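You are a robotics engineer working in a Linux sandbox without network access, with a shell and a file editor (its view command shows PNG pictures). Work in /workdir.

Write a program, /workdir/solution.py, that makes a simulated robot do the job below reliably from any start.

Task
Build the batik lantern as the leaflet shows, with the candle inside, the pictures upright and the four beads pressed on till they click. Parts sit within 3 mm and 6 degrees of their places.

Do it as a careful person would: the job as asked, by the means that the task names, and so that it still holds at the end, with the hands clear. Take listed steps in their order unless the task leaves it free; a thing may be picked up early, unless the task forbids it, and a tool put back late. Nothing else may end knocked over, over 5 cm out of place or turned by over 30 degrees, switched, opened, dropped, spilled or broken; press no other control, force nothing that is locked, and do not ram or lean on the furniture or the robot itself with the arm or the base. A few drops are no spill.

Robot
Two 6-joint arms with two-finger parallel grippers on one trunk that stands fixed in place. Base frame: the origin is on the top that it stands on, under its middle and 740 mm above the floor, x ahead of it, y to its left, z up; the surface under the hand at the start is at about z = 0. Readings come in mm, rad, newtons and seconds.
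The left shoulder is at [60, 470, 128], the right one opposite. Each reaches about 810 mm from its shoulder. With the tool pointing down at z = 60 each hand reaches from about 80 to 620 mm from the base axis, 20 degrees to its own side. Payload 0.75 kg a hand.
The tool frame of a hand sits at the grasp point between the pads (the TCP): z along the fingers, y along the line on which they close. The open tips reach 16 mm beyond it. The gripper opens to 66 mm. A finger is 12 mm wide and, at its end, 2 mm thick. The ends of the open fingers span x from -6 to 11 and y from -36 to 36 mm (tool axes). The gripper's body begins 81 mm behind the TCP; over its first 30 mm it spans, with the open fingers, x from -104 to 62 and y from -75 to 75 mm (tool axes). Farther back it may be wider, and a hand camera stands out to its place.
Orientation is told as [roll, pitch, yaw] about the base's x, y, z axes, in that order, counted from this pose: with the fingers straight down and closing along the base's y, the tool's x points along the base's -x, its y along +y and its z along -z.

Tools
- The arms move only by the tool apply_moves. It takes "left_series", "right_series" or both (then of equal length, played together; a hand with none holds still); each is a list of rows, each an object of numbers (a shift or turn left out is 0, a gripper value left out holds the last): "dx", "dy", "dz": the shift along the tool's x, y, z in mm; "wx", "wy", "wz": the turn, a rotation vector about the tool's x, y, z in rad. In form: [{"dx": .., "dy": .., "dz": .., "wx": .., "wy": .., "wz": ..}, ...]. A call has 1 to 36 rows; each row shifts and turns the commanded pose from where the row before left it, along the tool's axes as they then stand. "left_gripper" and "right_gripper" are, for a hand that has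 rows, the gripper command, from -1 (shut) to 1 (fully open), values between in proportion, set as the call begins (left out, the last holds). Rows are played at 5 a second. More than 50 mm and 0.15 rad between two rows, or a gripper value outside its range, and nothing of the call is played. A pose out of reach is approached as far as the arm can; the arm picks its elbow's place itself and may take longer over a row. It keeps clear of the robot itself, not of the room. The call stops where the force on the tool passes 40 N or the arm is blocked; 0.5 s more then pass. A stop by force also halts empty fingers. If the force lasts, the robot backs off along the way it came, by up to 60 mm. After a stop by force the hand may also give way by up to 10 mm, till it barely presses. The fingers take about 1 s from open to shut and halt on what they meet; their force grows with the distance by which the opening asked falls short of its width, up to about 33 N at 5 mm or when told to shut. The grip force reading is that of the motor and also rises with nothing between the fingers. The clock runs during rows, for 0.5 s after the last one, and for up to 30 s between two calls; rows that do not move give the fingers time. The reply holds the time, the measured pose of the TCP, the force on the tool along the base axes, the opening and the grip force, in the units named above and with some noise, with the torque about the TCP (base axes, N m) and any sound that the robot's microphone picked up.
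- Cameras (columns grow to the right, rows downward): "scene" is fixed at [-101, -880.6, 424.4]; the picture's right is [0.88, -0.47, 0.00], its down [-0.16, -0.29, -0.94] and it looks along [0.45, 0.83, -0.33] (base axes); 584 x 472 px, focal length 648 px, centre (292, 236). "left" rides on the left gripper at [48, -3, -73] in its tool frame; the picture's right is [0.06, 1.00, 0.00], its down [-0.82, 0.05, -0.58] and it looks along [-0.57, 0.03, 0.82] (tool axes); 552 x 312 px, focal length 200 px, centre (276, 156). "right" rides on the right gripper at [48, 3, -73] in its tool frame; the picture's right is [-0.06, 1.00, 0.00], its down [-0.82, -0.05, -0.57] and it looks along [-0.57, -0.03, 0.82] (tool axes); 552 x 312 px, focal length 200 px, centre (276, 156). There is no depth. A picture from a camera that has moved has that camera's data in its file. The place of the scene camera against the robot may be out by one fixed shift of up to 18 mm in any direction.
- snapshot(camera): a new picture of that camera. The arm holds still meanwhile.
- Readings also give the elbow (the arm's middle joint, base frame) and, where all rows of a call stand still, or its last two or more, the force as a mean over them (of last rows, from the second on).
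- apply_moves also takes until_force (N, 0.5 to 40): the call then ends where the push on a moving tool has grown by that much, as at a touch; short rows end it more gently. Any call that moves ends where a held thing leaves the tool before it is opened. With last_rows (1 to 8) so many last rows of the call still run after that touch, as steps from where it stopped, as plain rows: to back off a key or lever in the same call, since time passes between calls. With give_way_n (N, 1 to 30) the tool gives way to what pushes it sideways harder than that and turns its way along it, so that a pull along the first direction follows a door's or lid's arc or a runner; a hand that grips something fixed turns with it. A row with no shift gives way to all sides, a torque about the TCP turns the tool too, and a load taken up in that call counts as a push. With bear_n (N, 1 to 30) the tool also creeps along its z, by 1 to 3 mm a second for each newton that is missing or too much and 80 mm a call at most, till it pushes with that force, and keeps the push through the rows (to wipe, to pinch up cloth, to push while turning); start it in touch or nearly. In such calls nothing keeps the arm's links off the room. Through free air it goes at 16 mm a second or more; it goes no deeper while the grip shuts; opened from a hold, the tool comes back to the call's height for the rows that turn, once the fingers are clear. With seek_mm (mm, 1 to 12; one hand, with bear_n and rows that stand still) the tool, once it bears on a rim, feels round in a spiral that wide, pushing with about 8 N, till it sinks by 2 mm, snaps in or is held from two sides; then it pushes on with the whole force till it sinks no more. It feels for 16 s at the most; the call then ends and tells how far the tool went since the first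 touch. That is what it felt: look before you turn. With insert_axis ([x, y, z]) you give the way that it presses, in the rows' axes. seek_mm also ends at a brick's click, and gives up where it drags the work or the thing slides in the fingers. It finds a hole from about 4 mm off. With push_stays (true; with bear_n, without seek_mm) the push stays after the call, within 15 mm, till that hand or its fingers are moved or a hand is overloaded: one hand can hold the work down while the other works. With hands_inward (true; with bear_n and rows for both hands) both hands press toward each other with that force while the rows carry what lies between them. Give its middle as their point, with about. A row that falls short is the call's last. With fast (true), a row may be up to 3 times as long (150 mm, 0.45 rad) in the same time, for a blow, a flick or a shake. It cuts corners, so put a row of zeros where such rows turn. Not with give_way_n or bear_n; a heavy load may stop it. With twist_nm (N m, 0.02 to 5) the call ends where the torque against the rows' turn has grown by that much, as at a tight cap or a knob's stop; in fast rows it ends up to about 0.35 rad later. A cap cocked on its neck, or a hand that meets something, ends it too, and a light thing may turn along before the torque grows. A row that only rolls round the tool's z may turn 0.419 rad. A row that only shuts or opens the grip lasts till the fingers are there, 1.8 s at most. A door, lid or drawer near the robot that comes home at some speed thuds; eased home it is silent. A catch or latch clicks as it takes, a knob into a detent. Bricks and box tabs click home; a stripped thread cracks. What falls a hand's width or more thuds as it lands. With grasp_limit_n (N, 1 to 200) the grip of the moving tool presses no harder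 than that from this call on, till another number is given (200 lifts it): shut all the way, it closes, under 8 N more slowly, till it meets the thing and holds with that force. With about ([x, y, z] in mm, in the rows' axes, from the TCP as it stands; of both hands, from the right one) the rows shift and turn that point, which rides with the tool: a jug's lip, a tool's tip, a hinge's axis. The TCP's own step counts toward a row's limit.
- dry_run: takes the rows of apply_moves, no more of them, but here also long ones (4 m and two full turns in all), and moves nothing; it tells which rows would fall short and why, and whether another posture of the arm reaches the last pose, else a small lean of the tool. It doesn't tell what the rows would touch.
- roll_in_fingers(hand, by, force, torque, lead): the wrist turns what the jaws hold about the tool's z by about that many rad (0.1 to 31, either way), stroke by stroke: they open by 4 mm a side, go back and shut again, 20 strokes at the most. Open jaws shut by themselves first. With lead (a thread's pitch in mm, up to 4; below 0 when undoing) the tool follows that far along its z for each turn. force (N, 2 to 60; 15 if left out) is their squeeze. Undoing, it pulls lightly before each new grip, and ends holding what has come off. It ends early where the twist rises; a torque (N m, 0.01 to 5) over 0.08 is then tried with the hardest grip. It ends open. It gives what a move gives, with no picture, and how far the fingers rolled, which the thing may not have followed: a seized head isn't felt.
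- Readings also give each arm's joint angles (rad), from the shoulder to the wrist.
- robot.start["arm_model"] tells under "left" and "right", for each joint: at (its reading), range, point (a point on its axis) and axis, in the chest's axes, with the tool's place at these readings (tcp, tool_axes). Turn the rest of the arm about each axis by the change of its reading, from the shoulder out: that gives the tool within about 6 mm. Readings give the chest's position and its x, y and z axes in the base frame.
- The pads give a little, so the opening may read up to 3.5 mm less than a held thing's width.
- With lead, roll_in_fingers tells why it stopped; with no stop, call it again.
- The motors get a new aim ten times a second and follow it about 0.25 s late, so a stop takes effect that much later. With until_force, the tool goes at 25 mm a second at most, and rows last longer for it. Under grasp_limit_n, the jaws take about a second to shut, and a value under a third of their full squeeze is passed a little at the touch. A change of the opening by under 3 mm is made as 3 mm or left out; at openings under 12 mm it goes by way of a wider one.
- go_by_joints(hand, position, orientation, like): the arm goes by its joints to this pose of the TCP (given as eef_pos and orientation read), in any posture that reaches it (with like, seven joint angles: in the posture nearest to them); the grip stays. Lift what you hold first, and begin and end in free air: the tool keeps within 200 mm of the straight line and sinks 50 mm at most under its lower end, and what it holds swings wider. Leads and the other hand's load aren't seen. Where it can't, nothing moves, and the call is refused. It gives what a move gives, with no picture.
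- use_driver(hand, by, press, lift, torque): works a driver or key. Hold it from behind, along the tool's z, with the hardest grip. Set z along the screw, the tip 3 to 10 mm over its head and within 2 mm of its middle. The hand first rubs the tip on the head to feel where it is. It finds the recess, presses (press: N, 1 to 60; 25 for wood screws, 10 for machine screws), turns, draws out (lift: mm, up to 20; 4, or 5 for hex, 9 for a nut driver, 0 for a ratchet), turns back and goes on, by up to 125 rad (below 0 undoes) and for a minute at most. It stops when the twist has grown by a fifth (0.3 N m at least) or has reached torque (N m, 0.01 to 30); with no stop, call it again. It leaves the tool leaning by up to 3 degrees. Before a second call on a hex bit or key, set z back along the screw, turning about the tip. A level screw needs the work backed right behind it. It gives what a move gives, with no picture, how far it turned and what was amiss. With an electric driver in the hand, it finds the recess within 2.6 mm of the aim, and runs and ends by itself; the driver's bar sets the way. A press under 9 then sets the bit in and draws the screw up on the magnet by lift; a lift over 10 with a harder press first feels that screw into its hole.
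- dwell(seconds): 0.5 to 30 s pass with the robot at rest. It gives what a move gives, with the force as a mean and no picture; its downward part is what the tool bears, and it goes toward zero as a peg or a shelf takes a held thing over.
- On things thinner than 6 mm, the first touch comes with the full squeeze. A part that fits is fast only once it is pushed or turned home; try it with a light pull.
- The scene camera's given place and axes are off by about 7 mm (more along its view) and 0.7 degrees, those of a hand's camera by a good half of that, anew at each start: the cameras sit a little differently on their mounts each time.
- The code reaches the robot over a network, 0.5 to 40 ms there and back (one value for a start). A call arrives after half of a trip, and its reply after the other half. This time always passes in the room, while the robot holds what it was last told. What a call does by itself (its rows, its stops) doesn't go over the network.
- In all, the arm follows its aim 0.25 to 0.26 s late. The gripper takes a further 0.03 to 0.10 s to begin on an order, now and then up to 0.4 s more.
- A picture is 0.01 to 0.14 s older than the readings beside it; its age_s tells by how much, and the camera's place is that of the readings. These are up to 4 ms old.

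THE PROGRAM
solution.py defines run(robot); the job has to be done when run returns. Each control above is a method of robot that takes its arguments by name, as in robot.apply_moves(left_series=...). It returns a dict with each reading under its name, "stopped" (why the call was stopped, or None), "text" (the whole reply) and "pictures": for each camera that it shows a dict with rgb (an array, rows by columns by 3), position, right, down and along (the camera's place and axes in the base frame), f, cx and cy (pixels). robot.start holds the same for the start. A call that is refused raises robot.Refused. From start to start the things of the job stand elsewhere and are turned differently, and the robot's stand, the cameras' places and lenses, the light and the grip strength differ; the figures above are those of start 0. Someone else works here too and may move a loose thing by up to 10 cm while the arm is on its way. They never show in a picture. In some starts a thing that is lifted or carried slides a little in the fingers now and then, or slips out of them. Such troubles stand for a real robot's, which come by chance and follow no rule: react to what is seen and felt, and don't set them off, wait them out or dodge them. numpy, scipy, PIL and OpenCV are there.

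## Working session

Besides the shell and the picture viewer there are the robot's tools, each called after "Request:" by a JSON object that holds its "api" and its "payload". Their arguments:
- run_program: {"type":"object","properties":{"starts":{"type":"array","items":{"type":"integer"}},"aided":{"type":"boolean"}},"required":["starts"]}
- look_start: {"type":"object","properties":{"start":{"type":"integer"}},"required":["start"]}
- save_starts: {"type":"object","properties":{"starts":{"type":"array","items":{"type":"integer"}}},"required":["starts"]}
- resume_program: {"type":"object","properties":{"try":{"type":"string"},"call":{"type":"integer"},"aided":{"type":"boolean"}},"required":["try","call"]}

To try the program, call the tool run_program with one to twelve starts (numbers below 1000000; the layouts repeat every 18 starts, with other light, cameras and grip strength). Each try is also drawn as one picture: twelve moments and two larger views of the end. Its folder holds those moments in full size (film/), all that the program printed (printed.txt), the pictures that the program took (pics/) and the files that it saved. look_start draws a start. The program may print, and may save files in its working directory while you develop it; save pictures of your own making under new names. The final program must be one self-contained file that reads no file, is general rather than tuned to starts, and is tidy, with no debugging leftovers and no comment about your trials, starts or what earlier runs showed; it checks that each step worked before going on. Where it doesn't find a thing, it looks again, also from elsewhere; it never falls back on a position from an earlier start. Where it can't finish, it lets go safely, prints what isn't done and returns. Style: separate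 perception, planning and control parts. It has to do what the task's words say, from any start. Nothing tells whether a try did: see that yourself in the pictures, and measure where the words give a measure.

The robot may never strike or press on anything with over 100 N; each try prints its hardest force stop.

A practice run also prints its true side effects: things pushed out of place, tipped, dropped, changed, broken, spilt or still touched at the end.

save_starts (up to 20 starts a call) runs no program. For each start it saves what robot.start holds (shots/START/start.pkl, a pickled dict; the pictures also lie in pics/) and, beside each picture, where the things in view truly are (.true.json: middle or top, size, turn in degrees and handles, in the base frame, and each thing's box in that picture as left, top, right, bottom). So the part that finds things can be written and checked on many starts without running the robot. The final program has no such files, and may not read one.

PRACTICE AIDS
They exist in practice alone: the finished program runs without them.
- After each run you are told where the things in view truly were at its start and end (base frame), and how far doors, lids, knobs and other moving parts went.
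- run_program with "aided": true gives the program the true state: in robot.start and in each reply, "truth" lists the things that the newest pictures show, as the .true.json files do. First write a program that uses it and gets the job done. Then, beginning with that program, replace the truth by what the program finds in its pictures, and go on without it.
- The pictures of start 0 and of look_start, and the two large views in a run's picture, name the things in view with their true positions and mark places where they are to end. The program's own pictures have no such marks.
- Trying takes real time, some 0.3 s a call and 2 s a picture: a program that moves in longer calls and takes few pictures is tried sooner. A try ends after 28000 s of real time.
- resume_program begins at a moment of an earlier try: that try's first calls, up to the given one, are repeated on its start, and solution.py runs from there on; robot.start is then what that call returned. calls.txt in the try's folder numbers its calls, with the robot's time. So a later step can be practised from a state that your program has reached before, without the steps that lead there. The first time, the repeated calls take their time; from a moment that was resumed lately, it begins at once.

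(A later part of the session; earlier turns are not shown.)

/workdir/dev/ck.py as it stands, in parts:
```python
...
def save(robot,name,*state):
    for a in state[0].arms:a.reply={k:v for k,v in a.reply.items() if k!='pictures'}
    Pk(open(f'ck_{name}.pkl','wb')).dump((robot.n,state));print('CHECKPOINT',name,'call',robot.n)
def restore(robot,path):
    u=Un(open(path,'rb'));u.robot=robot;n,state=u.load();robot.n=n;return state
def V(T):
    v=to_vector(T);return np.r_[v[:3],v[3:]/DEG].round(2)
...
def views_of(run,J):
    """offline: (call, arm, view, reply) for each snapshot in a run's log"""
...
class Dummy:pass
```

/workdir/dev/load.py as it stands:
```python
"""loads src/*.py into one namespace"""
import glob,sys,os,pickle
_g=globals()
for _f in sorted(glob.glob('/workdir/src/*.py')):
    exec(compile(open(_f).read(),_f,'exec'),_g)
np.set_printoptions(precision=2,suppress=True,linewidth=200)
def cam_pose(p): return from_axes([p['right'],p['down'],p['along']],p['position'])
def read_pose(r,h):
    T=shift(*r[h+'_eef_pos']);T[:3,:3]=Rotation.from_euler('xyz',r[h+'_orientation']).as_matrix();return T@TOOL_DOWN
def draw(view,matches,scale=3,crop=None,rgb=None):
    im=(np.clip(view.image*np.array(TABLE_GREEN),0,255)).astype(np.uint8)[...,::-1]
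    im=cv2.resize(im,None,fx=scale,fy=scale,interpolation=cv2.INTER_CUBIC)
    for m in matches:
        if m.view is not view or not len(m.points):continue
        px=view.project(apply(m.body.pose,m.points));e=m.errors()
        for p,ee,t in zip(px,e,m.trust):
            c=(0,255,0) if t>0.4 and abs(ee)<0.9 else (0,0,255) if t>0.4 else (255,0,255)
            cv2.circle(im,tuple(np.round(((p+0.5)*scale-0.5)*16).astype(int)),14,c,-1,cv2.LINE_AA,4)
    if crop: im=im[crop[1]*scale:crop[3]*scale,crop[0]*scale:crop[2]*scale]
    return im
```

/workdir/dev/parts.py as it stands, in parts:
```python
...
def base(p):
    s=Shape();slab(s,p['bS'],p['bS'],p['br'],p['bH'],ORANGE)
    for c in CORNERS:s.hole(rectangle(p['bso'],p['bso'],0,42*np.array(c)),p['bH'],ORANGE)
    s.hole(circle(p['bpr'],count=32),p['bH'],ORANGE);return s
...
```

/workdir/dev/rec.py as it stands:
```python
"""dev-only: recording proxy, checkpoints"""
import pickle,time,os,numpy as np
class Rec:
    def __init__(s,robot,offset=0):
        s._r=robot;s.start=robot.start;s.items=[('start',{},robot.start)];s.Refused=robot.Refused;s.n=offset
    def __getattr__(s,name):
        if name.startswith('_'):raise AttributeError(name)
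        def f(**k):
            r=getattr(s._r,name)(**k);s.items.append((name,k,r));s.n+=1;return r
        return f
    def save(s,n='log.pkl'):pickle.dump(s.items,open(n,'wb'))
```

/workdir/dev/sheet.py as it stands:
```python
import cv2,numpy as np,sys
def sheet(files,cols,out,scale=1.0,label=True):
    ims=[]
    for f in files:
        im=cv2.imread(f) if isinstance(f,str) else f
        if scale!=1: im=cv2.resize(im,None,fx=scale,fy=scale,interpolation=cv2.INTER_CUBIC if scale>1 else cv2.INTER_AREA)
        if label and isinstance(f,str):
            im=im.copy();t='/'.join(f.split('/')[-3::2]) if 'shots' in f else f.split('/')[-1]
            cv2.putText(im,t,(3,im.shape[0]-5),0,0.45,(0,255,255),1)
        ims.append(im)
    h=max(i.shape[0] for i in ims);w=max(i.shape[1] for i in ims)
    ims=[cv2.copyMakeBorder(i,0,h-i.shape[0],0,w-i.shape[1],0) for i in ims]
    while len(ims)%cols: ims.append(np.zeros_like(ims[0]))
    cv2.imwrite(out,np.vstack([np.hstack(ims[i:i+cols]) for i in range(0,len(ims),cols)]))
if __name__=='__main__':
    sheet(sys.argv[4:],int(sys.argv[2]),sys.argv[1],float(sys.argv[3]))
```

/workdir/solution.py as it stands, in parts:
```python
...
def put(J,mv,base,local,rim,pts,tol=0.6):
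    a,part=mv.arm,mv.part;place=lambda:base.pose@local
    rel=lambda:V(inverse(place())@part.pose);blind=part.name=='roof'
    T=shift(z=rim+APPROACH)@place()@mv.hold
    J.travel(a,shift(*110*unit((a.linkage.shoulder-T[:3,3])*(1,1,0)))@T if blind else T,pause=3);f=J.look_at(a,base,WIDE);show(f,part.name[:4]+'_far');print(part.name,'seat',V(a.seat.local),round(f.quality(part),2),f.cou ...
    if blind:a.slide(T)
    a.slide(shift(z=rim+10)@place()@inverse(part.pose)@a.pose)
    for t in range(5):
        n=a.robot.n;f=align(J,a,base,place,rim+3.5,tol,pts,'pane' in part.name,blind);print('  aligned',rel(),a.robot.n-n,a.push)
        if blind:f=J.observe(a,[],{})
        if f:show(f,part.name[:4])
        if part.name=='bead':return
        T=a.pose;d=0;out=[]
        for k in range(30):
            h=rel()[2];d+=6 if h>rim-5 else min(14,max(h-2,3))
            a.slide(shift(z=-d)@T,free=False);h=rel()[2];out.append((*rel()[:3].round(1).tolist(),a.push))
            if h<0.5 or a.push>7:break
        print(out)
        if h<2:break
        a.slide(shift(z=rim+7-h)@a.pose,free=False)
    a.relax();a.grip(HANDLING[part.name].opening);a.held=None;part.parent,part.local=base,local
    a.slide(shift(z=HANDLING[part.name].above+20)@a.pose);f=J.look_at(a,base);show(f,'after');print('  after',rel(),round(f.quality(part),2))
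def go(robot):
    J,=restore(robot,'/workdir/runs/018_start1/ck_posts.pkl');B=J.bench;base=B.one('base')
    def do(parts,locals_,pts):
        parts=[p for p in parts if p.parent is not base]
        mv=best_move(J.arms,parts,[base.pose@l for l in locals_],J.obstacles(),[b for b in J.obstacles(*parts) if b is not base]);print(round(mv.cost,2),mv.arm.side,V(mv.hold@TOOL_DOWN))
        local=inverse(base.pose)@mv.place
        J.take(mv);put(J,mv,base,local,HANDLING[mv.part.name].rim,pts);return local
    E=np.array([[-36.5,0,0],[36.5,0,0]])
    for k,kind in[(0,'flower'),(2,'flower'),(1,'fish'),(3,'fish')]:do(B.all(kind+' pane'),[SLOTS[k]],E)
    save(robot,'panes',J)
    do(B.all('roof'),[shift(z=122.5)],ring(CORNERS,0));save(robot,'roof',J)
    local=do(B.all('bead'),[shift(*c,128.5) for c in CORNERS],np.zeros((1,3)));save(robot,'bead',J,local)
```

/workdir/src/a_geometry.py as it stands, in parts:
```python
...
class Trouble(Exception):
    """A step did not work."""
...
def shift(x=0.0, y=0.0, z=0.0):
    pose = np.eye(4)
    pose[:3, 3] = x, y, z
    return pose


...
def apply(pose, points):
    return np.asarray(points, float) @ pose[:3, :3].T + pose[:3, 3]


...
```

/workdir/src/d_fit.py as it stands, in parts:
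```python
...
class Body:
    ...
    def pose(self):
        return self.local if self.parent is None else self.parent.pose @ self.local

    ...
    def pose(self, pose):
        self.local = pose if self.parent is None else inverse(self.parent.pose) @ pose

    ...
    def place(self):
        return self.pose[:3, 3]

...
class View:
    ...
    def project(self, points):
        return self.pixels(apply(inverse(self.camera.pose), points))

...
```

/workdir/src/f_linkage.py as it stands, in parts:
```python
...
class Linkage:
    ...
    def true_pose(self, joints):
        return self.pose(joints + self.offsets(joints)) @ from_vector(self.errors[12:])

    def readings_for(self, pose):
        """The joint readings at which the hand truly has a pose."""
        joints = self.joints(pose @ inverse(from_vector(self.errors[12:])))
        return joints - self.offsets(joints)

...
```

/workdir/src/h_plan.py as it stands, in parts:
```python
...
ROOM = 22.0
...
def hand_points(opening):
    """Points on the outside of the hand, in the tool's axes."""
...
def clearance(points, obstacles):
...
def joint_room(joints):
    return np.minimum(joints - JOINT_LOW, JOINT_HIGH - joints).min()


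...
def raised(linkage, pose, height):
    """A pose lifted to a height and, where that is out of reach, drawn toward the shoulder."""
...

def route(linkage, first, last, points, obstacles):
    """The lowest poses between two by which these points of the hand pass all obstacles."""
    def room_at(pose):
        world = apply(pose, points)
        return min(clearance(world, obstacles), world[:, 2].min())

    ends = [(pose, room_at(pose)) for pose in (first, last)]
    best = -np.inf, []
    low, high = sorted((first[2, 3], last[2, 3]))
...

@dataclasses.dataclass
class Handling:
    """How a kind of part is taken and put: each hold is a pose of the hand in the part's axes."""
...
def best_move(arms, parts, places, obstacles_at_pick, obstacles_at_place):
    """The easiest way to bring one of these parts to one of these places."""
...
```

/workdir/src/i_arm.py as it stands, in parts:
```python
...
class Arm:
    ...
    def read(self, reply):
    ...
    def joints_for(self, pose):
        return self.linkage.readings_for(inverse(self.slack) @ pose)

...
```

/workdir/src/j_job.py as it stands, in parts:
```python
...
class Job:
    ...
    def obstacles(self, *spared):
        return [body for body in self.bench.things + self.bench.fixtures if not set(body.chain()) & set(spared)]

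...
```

Request:
{"api": "resume_program", "payload": {"try": "018_start1", "call": 207, "aided": true}}

```text
start 1: the program crashed; ended at 572 s after 147 calls; force stops 0; side effects: none; picture: runs/021_start1/film.png
truly, at the start (base frame, mm): lantern base middle [208.0, -10.0, 9.0], turned -175.0 degrees; battery candle middle [411.0, 285.0, 25.0], turned -9.0 degrees; grooved post middle [317.0, 269.0, 72.0], turned -88.0 degrees; grooved post middle [319.0, 214.0, 72.0], turned 2.0 degrees; grooved post middle [322.0, 159.0, 72.0], turned -88.0 degrees; grooved post middle [324.0, 104.0, 72.0], turned -178.0 degrees; flower pane middle [302.0, -249.0, 58.0], turned -105.0 degrees; flower pane middle [328.0, -360.0, 58.0], turned -105.0 degrees; fish pane middle [276.0, -346.0, 58.0], turned -105.0 degrees; fish pane middle [354.0, -263.0, 58.0], turned -105.0 degrees; lantern roof middle [106.0, -217.0, 22.0], turned 79.0 degrees; corner bead middle [260.0, 94.0, 9.0], turned -150.0 degrees; corner bead middle [202.0, 286.0, 9.0], turned 179.0 degrees; corner bead middle [459.0, -36.0, 9.0], turned -70.0 degrees; corner bead middle [387.0, -97.0, 9.0], turned 166.0 degrees; post rack middle [321.0, 186.0, 8.0], turned -88.0 degrees
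truly, at the end (base frame, mm): lantern base middle [201.0, -33.0, 9.0], turned -160.0 degrees; battery candle middle [202.0, -34.0, 31.0], turned -81.0 degrees; grooved post middle [227.0, 21.0, 72.0], turned -160.0 degrees; grooved post middle [148.0, -7.0, 72.0], turned -70.0 degrees; grooved post middle [255.0, -58.0, 72.0], turned 110.0 degrees; grooved post middle [176.0, -87.0, 72.0], turned 19.0 degrees; flower pane middle [216.0, -72.0, 70.0], turned -160.0 degrees; flower pane middle [188.0, 7.0, 70.0], turned -160.0 degrees; fish pane middle [241.0, -19.0, 70.0], turned -70.0 degrees; fish pane middle [162.0, -47.0, 70.0], turned -70.0 degrees; lantern roof middle [106.0, -217.0, 22.0], turned 79.0 degrees; corner bead middle [260.0, 94.0, 9.0], turned -150.0 degrees; corner bead middle [459.0, -36.0, 9.0], turned -70.0 degrees; corner bead middle [387.0, -97.0, 9.0], turned 166.0 degrees; post rack middle [321.0, 186.0, 8.0], turned -88.0 degrees; pane rack middle [316.0, -305.0, 12.0], turned -105.0 degrees
4), (1.5, -0.9, 67.1, 2.19), (1.6, -0.2, 52.8, 2.43), (1.5, 0.3, 39.7, 2.22), (1.1, -0.3, 24.4, 2.16), (0.7, 0.4, 12.0, 2.67), (0.3, 0.2, 1.8, 2.46), (1.7, 1.4, 1.8, 9.85)]
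  after [ 0.   -0.01  0.    0.04  0.    0.04] 0.64
0.32 right [  2.52   0.   110.83   0.    -6.     0.  ]
fish pane seat [ 3.72  0.02 12.98  0.05  0.16  0.09] 0.94 316 [  0.55   1.58 126.51  -0.74   0.93  -0.93]
  aligned [  0.29  -0.35 107.18  -0.07   0.21   0.17] 2 3.31
[(0.2, 0.3, 100.4, 3.26), (0.6, -0.3, 95.7, 3.15), (0.1, 0.1, 81.5, 2.78), (0.1, -0.6, 66.7, 2.54), (0.2, 0.0, 55.2, 1.98), (-1.0, -0.2, 38.2, 2.59), (-0.8, -0.6, 25.5, 2.32), (-1.0, -0.4, 11.4, 2.44), (-1.1, -0.5, 2.7, 2.1), (-0.6, -1.1, 1.3, 8.9)]
  after [ 0.   -0.    0.05 -0.02  0.01 -0.13] 0.75
0.41 right [  1.22   0.   111.03   0.   -12.     0.  ]
fish pane seat [ 4.22  0.05 12.03 -0.06  0.24  0.15] 0.87 357 [ -0.73  -1.13 129.7   -1.08   0.56  -0.68]
  aligned [ -0.34   0.28 109.13   0.3    0.12  -0.18] 2 2.48
[(0.5, -0.3, 103.1, 2.47), (-0.4, 0.8, 95.6, 2.01), (0.0, 0.3, 82.2, 2.18), (0.3, -0.3, 67.2, 1.83), (0.4, -0.8, 53.2, 2.78), (1.0, -1.4, 40.1, 2.44), (0.2, -0.9, 26.0, 2.47), (-0.4, -1.0, 11.9, 1.96), (-0.4, -1.0, 2.1, 2.65), (0.3, -0.8, 1.7, 2.64), (1.0, -1.7, 1.6, 11.52)]
  after [ 0.    0.01  0.06 -0.05  0.01 -0.13] 0.81
CHECKPOINT panes call 353
0.2 right [ 2.69  2.69 48.    0.    0.   45.  ]
Traceback (most recent call last):
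  File "solution.py", line 6, in run
    try: go(robot)
         ~~^^^^^^^
  File "solution.py", line 48, in go
    do(B.all('roof'),[shift(z=122.5)],ring(CORNERS,0));save(robot,'roof',J)
    ~~^^^^^^^^^^^^^^^^^^^^^^^^^^^^^^^^^^^^^^^^^^^^^^^^
  File "solution.py", line 44, in do
    J.take(mv);put(J,mv,base,local,HANDLING[mv.part.name].rim,pts);return local
    ~~~~~~^^^^
  File "/workdir/src/j_job.py", line 86, in take
    self.travel(arm, shift(z=handling.above + APPROACH) @ part.pose @ hold, pause=3)
    ~~~~~~~~~~~^^^^^^^^^^^^^^^^^^^^^^^^^^^^^^^^^^^^^^^^^^^^^^^^^^^^^^^^^^^^^^^^^^^^^
  File "/workdir/src/j_job.py", line 54, in travel
    vias = route(arm.linkage, arm.pose, goal, points, self.obstacles(arm.held))
  File "/workdir/src/h_plan.py", line 101, in route
    raise Trouble("there is no free way for the arm")
load.Trouble: there is no free way for the arm
```

```bash
cd /workdir && head -12 runs/021_start1/printed.txt | cut -c1-330; cat > dev/t18.py <<'E'
import sys;sys.path.insert(0,'/workdir/dev')
from ck import *
J,=restore(Dummy(),'runs/021_start1/ck_panes.pkl');B=J.bench;base=B.one('base');roof=B.one('roof')
mv=best_move(J.arms,[roof],[base.pose@shift(z=122.5)],J.obstacles(),[b for b in J.obstacles(roof) if b is not base])
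a=mv.arm;goal=shift(z=40)@mv.pose@mv.hold;print(V(a.pose@TOOL_DOWN),V(goal@TOOL_DOWN),a.joints,a.joints_for(goal))
pts=hand_points(38)
for h in(200,250,300):
    vias=[raised(a.linkage,p,h) for p in(a.pose,goal)];st=[a.linkage.readings_for(p) for p in(a.pose,*vias,goal)];print(h,[round(joint_room(s),2) for s in st])
    for x,y in zip(st,st[1:]):
        for q in np.linspace(x,y,5):
            W=apply(a.linkage.true_pose(q),pts);c=[(round(clearance(W,[b]),1),b.name) for b in J.obstacles()];print('  ',min(c),end='')
        print()
E
python dev/t18.py
```

```text
0.4 right [  2.52   0.   110.83   0.    -6.     0.  ]
flower pane seat [ 4.02  0.03 11.72  0.08 -0.16  0.09] 0.94 304 [  0.84  -0.11 128.95  -0.62  -0.52  -0.31]
  aligned [  0.53   0.52 108.18   0.2   -0.15  -0.02] 6 -2.81
[(0.2, 0.9, 105.8, 4.8), (3.0, 3.2, 105.4, 18.36)]
  aligned [  0.24   0.03 108.5    0.02   0.02  -0.19] 2 -3.56
[(-1.0, 0.4, 103.6, 2.72), (-0.2, -0.4, 95.3, 2.22), (-0.2, -0.3, 84.5, 1.85), (0.5, -0.4, 65.8, 1.37), (-0.4, -0.8, 53.3, 1.09), (-0.3, -0.0, 39.1, 2.23), (-0.1, 0.5, 25.6, 2.27), (0.3, 0.9, 11.7, 2.6), (0.3, 1.2, 2.0, 2.15), (0.9, 0.8, 1.4, 1.84), (1.0, 2.5, 1.2, 12.87)]
  after [-0.   -0.06  0.02  0.14  0.01  0.08] 0.69
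0.5 right [  1.22   0.   111.03   0.   -12.     0.  ]
flower pane seat [ 3.82  0.03 11.87 -0.    0.27  0.19] 0.91 339 [ -1.06   0.51 128.42  -0.73  -0.55  -0.63]
  aligned [ -0.06  -0.49 106.33   0.16   0.21   0.03] 14 1.19
[(0.2, -0.1, 101.0, 3.35), (-0.1, -0.3, 94.1, 2.97), (0.9, 0.5, 80.0, 2.04), (1.5, -0.9, 67.1, 2.19), (1.6, -0.2, 52.8, 2.43), (1.5, 0.3, 39.7, 2.22), (1.1, -0.3, 24.4, 2.16), (0.7, 0.4, 12.0, 2.67), (0.3, 0.2, 1.8, 2.46), (1.7, 1.4, 1.8, 9.85)]
  after [ 0.   -0.01  0.    0.04  0.    0.04] 0.64
[162.84 -42.19 160.85  12.25  -8.82 109.49] [ 103.47 -210.64   88.      0.      0.    124.29] [ 1.29  0.37  1.4   0.11  1.2  -0.72] [ 1.42  0.    2.07 -0.03  1.07 -0.8 ]
200 [np.float64(0.92), np.float64(0.8), np.float64(0.66), np.float64(0.72)]
   (np.float64(21.6), 'pole')   (np.float64(21.7), 'pole')   (np.float64(21.7), 'pole')   (np.float64(21.7), 'pole')   (np.float64(21.6), 'pole')
   (np.float64(21.6), 'pole')   (np.float64(-3.1), 'pole')   (np.float64(18.3), 'pole')   (np.float64(45.3), 'pole')   (60.0, 'arm foot')
   (60.0, 'arm foot')   (60.0, 'arm foot')   (60.0, 'arm foot')   (np.float64(55.0), 'roof')   (np.float64(28.4), 'roof')
250 [np.float64(0.92), np.float64(0.63), np.float64(0.49), np.float64(0.72)]
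   (np.float64(21.6), 'pole')   (np.float64(22.2), 'pole')   (np.float64(22.3), 'pole')   (np.float64(22.1), 'pole')   (np.float64(21.6), 'pole')
   (np.float64(21.6), 'pole')   (np.float64(-3.0), 'pole')   (np.float64(18.3), 'pole')   (np.float64(45.3), 'pole')   (60.0, 'arm foot')
   (60.0, 'arm foot')   (60.0, 'arm foot')   (60.0, 'arm foot')   (60.0, 'arm foot')   (np.float64(28.4), 'roof')
300 [np.float64(0.92), np.float64(0.45), np.float64(0.32), np.float64(0.72)]
   (np.float64(21.6), 'pole')   (np.float64(23.1), 'pole')   (np.float64(23.6), 'pole')   (np.float64(23.1), 'pole')   (np.float64(21.6), 'pole')
   (np.float64(21.6), 'pole')   (np.float64(-2.8), 'pole')   (np.float64(18.1), 'pole')   (np.float64(45.2), 'pole')   (60.0, 'arm foot')
   (60.0, 'arm foot')   (np.float64(59.2), 'pole')   (np.float64(55.8), 'pole')   (np.float64(59.4), 'pole')   (np.float64(28.4), 'roof')
```

```bash
cd /workdir && python - <<'E'
p='src/h_plan.py';s=open(p).read()
a=s.index("def route(");b=s.index("@dataclasses.dataclass\nclass Handling")
s=s[:a]+'''def detours(linkage, first, last):
    """Lists of poses to pass between two, the shortest first."""
    yield []
    high = max(first[2, 3], last[2, 3])
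    for aside in [None, (60, 0), (0, 110), (130, 0), (90, 130), (-60, 0), (0, 220)]:
        for height in np.arange(high, max(high, 330) + 1, 25):
            vias = [raised(linkage, pose, height) for pose in (first, last)]
            if aside:
                middle = linkage.true_pose(sum(map(linkage.readings_for, vias)) / 2)
                middle = shift(aside[0], aside[1] * np.sign(linkage.shoulder[1])) @ middle
                vias.insert(1, raised(linkage, middle, height))
            yield vias


def route(linkage, first, last, points, obstacles):
    """Poses between two by which these points of the hand pass all obstacles."""
    def room_at(pose):
        world = apply(pose, points)
        return min(clearance(world, obstacles), world[:, 2].min())

    def spare_room(stops):
        for a, b in zip(stops, stops[1:]):
            for joints in np.linspace(a, b, int(np.abs(b - a).max() / 0.04) + 2)[1:]:
                pose = linkage.true_pose(joints)
                needed = [room - 2 + 0.15 * np.linalg.norm(pose[:2, 3] - end[:2, 3]) + 15 * gap(pose, end)[1]
                          for end, room in ends]
                yield room_at(pose) - min(ROOM, *needed)

    ends = [(pose, room_at(pose)) for pose in (first, last)]
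    best, most = None, -ROOM / 2
    for vias in detours(linkage, first, last):
        stops = [linkage.readings_for(pose) for pose in (first, *vias, last)]
        least = np.inf if min(map(joint_room, stops[1:])) >= 0 else -np.inf
        for spare in spare_room(stops):
            least = min(least, spare)
            if least <= most:
                break
        else:
            best, most = vias, least
            if most >= 0:
                break
    if best is None:
        raise Trouble("there is no free way for the arm")
    return best


'''+s[b:]
open(p,'w').write(s)
s=open('solution.py').read()
s=s.replace("018_start1/ck_posts","021_start1/ck_panes").replace("    for k,kind in[(0,'flower'),(2,'flower'),(1,'fish'),(3,'fish')]:do(B.all(kind+' pane'),[SLOTS[k]],E)\n    save(robot,'panes',J)\n","")
s=s.replace("d+=6 if h>rim-5 else min(14,max(h-2,3))","d+=2 if (a.pose[2,3]-T[2,3]+d)>1.5 else 6 if h>rim-5 else min(14,max(h-2,3))")
open('solution.py','w').write(s)
E
```

```text
(no output)
```

Request:
{"api": "resume_program", "payload": {"try": "021_start1", "call": 353, "aided": true}}

```text
start 1: the program ran to its end; ended at 649 s after 46 calls; force stops 0; side effects: batik lantern bead is still touched; picture: runs/022_start1/film.png
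truly, at the start (base frame, mm): lantern base middle [208.0, -10.0, 9.0], turned -175.0 degrees; battery candle middle [411.0, 285.0, 25.0], turned -9.0 degrees; grooved post middle [317.0, 269.0, 72.0], turned -88.0 degrees; grooved post middle [319.0, 214.0, 72.0], turned 2.0 degrees; grooved post middle [322.0, 159.0, 72.0], turned -88.0 degrees; grooved post middle [324.0, 104.0, 72.0], turned -178.0 degrees; flower pane middle [302.0, -249.0, 58.0], turned -105.0 degrees; flower pane middle [328.0, -360.0, 58.0], turned -105.0 degrees; fish pane middle [276.0, -346.0, 58.0], turned -105.0 degrees; fish pane middle [354.0, -263.0, 58.0], turned -105.0 degrees; lantern roof middle [106.0, -217.0, 22.0], turned 79.0 degrees; corner bead middle [260.0, 94.0, 9.0], turned -150.0 degrees; corner bead middle [202.0, 286.0, 9.0], turned 179.0 degrees; corner bead middle [459.0, -36.0, 9.0], turned -70.0 degrees; corner bead middle [387.0, -97.0, 9.0], turned 166.0 degrees; post rack middle [321.0, 186.0, 8.0], turned -88.0 degrees
truly, at the end (base frame, mm): lantern base middle [201.0, -33.0, 9.0], turned -160.0 degrees; grooved post middle [227.0, 21.0, 72.0], turned -160.0 degrees; grooved post middle [148.0, -7.0, 72.0], turned -70.0 degrees; grooved post middle [255.0, -58.0, 72.0], turned 110.0 degrees; grooved post middle [176.0, -86.0, 72.0], turned 19.0 degrees; flower pane middle [216.0, -72.0, 70.0], turned -160.0 degrees; flower pane middle [188.0, 7.0, 70.0], turned -160.0 degrees; fish pane middle [162.0, -47.0, 70.0], turned -70.0 degrees; lantern roof middle [202.0, -32.0, 145.0], turned 20.0 degrees; corner bead middle [227.0, 22.0, 156.0], turned 114.0 degrees; corner bead middle [459.0, -36.0, 9.0], turned -70.0 degrees; corner bead middle [387.0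, -97.0, 9.0], turned 166.0 degrees; post rack middle [321.0, 186.0, 8.0], turned -88.0 degrees; pane rack middle [316.0, -305.0, 12.0], turned -105.0 degrees; leaflet middle [615.0, -119.0, 133.0], turned -91.0 degrees
0.2 right [ 2.69  2.69 48.    0.    0.   45.  ]
roof seat [ 3.45  0.09 12.09  0.3   0.04 -0.34] 0.96 106 [-68.39 -86.45  42.38  -0.18   0.19   0.8 ]
  aligned [-0.35  0.46 19.01 -0.04  0.07 -0.  ] 1 1.38
[(0.3, 0.3, 13.7, 1.04), (-0.0, -0.5, 6.1, 1.64), (-0.2, -0.4, 1.8, 2.01), (0.0, -0.2, 0.6, 1.91), (0.2, 0.4, 0.4, 13.62)]
  after [0.18 0.22 0.03 0.05 0.   0.09] 0.95
CHECKPOINT roof call 377
0.8 left [ 3.8  0.  23.5  0.   0.   0. ]
bead seat [ 1.15  0.13 14.53  0.09 -0.26 -0.18] 0.6 374 [ 0.52  0.01 27.97  0.04  0.75  0.25]
  aligned [-0.29  0.02 15.15  0.08  3.66 -0.13] 9 -2.42
CHECKPOINT bead call 399
```

```bash
cd /workdir && python dev/sheet.py v/s1.png 2 0.7 runs/022_start1/o00*.png
```

```text
(no output)
```

View /workdir/v/s1.png

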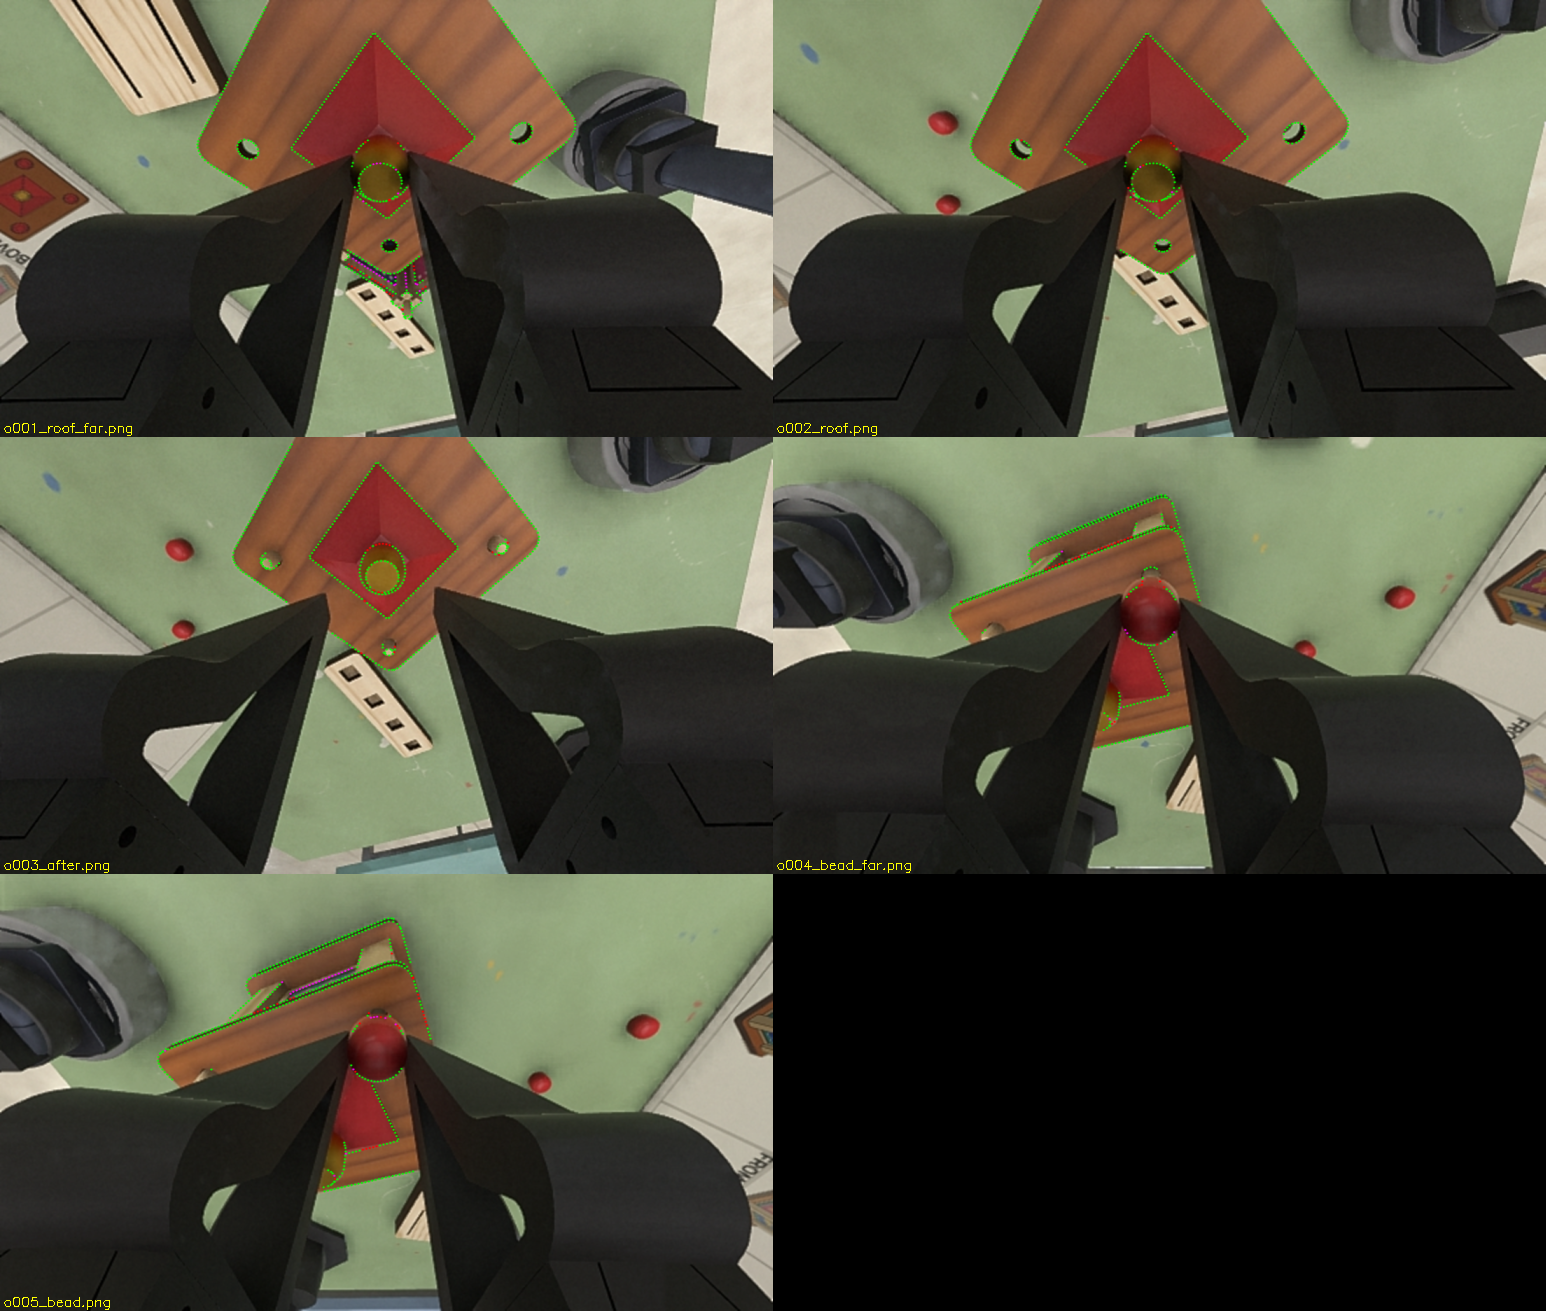

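```bash
cd /workdir && cat > dev/t19.py <<'E'
import sys;sys.path.insert(0,'/workdir/dev')
from ck import *
ims=[]
def crop(v,P,r,sc):
    c=v.project(P).round().astype(int);im=(np.clip(v.image*np.array(TABLE_GREEN)*1.2,0,255)).astype(np.uint8)[...,::-1]
    im=cv2.getRectSubPix(im,(2*r,2*r),tuple(c.astype(float)));return cv2.resize(im,(390,390),interpolation=cv2.INTER_CUBIC)
J,=restore(Dummy(),'runs/022_start1/ck_roof.pkl');b=min(J.bench.all('bead'),key=lambda b:np.hypot(*(b.place[:2]-(260,94))));print(b.place)
W=views_of('022_start1',J);L=[w for w in W if w[1].side=='left']
for i,a,v,r in L[:2]:ims.append(crop(v,b.place+9*UP,20,1))
for i,a,v,r in (L[2],L[-1]):ims.append(crop(v,apply(v.hand.pose,PAD),30,1))
J,=restore(Dummy(),'runs/018_start1/ck_base.pkl');c=J.bench.one('candle')
W=[w for w in views_of('018_start1',J) if w[0]>69]
for i,a,v,r in W[:2]:ims.append(crop(v,c.place+22*UP,36,1))
for i,a,v,r in W[2:4]:ims.append(crop(v,apply(v.hand.pose,PAD),62,1))
cv2.imwrite('v/a.png',np.vstack([np.hstack(ims[:4]),np.hstack(ims[4:])]))
E
python dev/t19.py; sed -n 1,40p dev/calib.py
```

```text
[260.08  96.27   0.  ]
from load import *
def locate(shape,pts):
    E=shape.edges;a=E[:,0:3];d=E[:,3:6]-a
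    t=np.clip(((pts[:,None]-a)*d).sum(-1)/(d*d).sum(-1),0,1)
    dist=np.linalg.norm(a+t[...,None]*d-pts[:,None],axis=-1);i=dist.argmin(1)
    return i,t[np.arange(len(i)),i]
def at(shape,i,t):
    E=shape.edges;return E[i,0:3]+t[:,None]*(E[i,3:6]-E[i,0:3])
def calib(params,builders,sets,iters=5,lens=False,reach=2.5,fixed=(),verbose=True):
    """builders: name->fn(params)->Shape ; sets: list of (views,bodies,free,obstacles)"""
    names=[n for n in params if n not in fixed]
    pri=[{b:b.local.copy() for b in s[2]} for s in sets]
    for it in range(iters):
        shapes={n:f(params) for n,f in builders.items()}
        pert=[{n:f({**params,k:params[k]+0.01}) for n,f in builders.items()} for k in names]
        N=len(names)+2*lens;H=np.eye(N)*1.0;g=np.zeros(N);fits=[];ee=[];tt=[]
        for (views,bodies,free,obst),pr in zip(sets,pri):
            for b in list(bodies)+list(obst):
                if b.name in shapes:b.shape=shapes[b.name]
            f=Fit(views,bodies,free,obst,(reach,reach),pr);fits.append(f)
            A=[];B=[];e=[];w=[]
            for m in f.matches:
                if not len(m.points):continue
                er=m.errors();J=np.zeros((len(er),N));px=m.view.project(apply(m.body.pose,m.points))
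                if m.body.name in shapes:
                    i,t=locate(m.body.shape,m.points)
                    for k in range(len(names)):
                        J[:,k]=((m.view.project(apply(m.body.pose,at(pert[k][m.body.name],i,t)))-px)*m.normals).sum(1)/0.01
                if lens:
                    c=(px-m.view.centre);J[:,-2]=(c*m.normals).sum(1)/100;J[:,-1]=(c*m.normals).sum(1)*(c**2).sum(1)/m.view.focal**2/100
                A.append(J);B.append(m.slopes(f.moving));e.append(er);w.append(m.trust/(1+(er/0.7)**2)/0.25);ee.append(er);tt.append(m.trust)
            A=np.vstack(A);B=np.vstack(B);e=np.concatenate(e);w=np.concatenate(w)
            BB=B.T@(w[:,None]*B)+np.diag(f.stiffness);AB=A.T@(w[:,None]*B)
            drift=np.concatenate([to_vector(inverse(p)@b.local) for p,b in zip(f.priors,f.moving)])
            H+=A.T@(w[:,None]*A)-AB@np.linalg.solve(BB,AB.T);g+=A.T@(w*e)-AB@np.linalg.solve(BB,B.T@(w*e)-f.stiffness*drift)
        d=np.linalg.solve(H,g);sd=np.sqrt(np.diag(np.linalg.inv(H)))
        for k,n in enumerate(names):params[n]+=d[k]
        ee=np.concatenate(ee);tt=np.concatenate(tt)
        if verbose and it in(0,iters-1):print('rms %.3f'%np.sqrt(np.average(np.minimum(ee**2,1),weights=tt)),' '.join(f'{n}={params[n]:.2f}({s:.2f})' for n,s in zip(names,sd)),('lens%',d[-2:],sd[-2:]) if lens else '')
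    return fits
```

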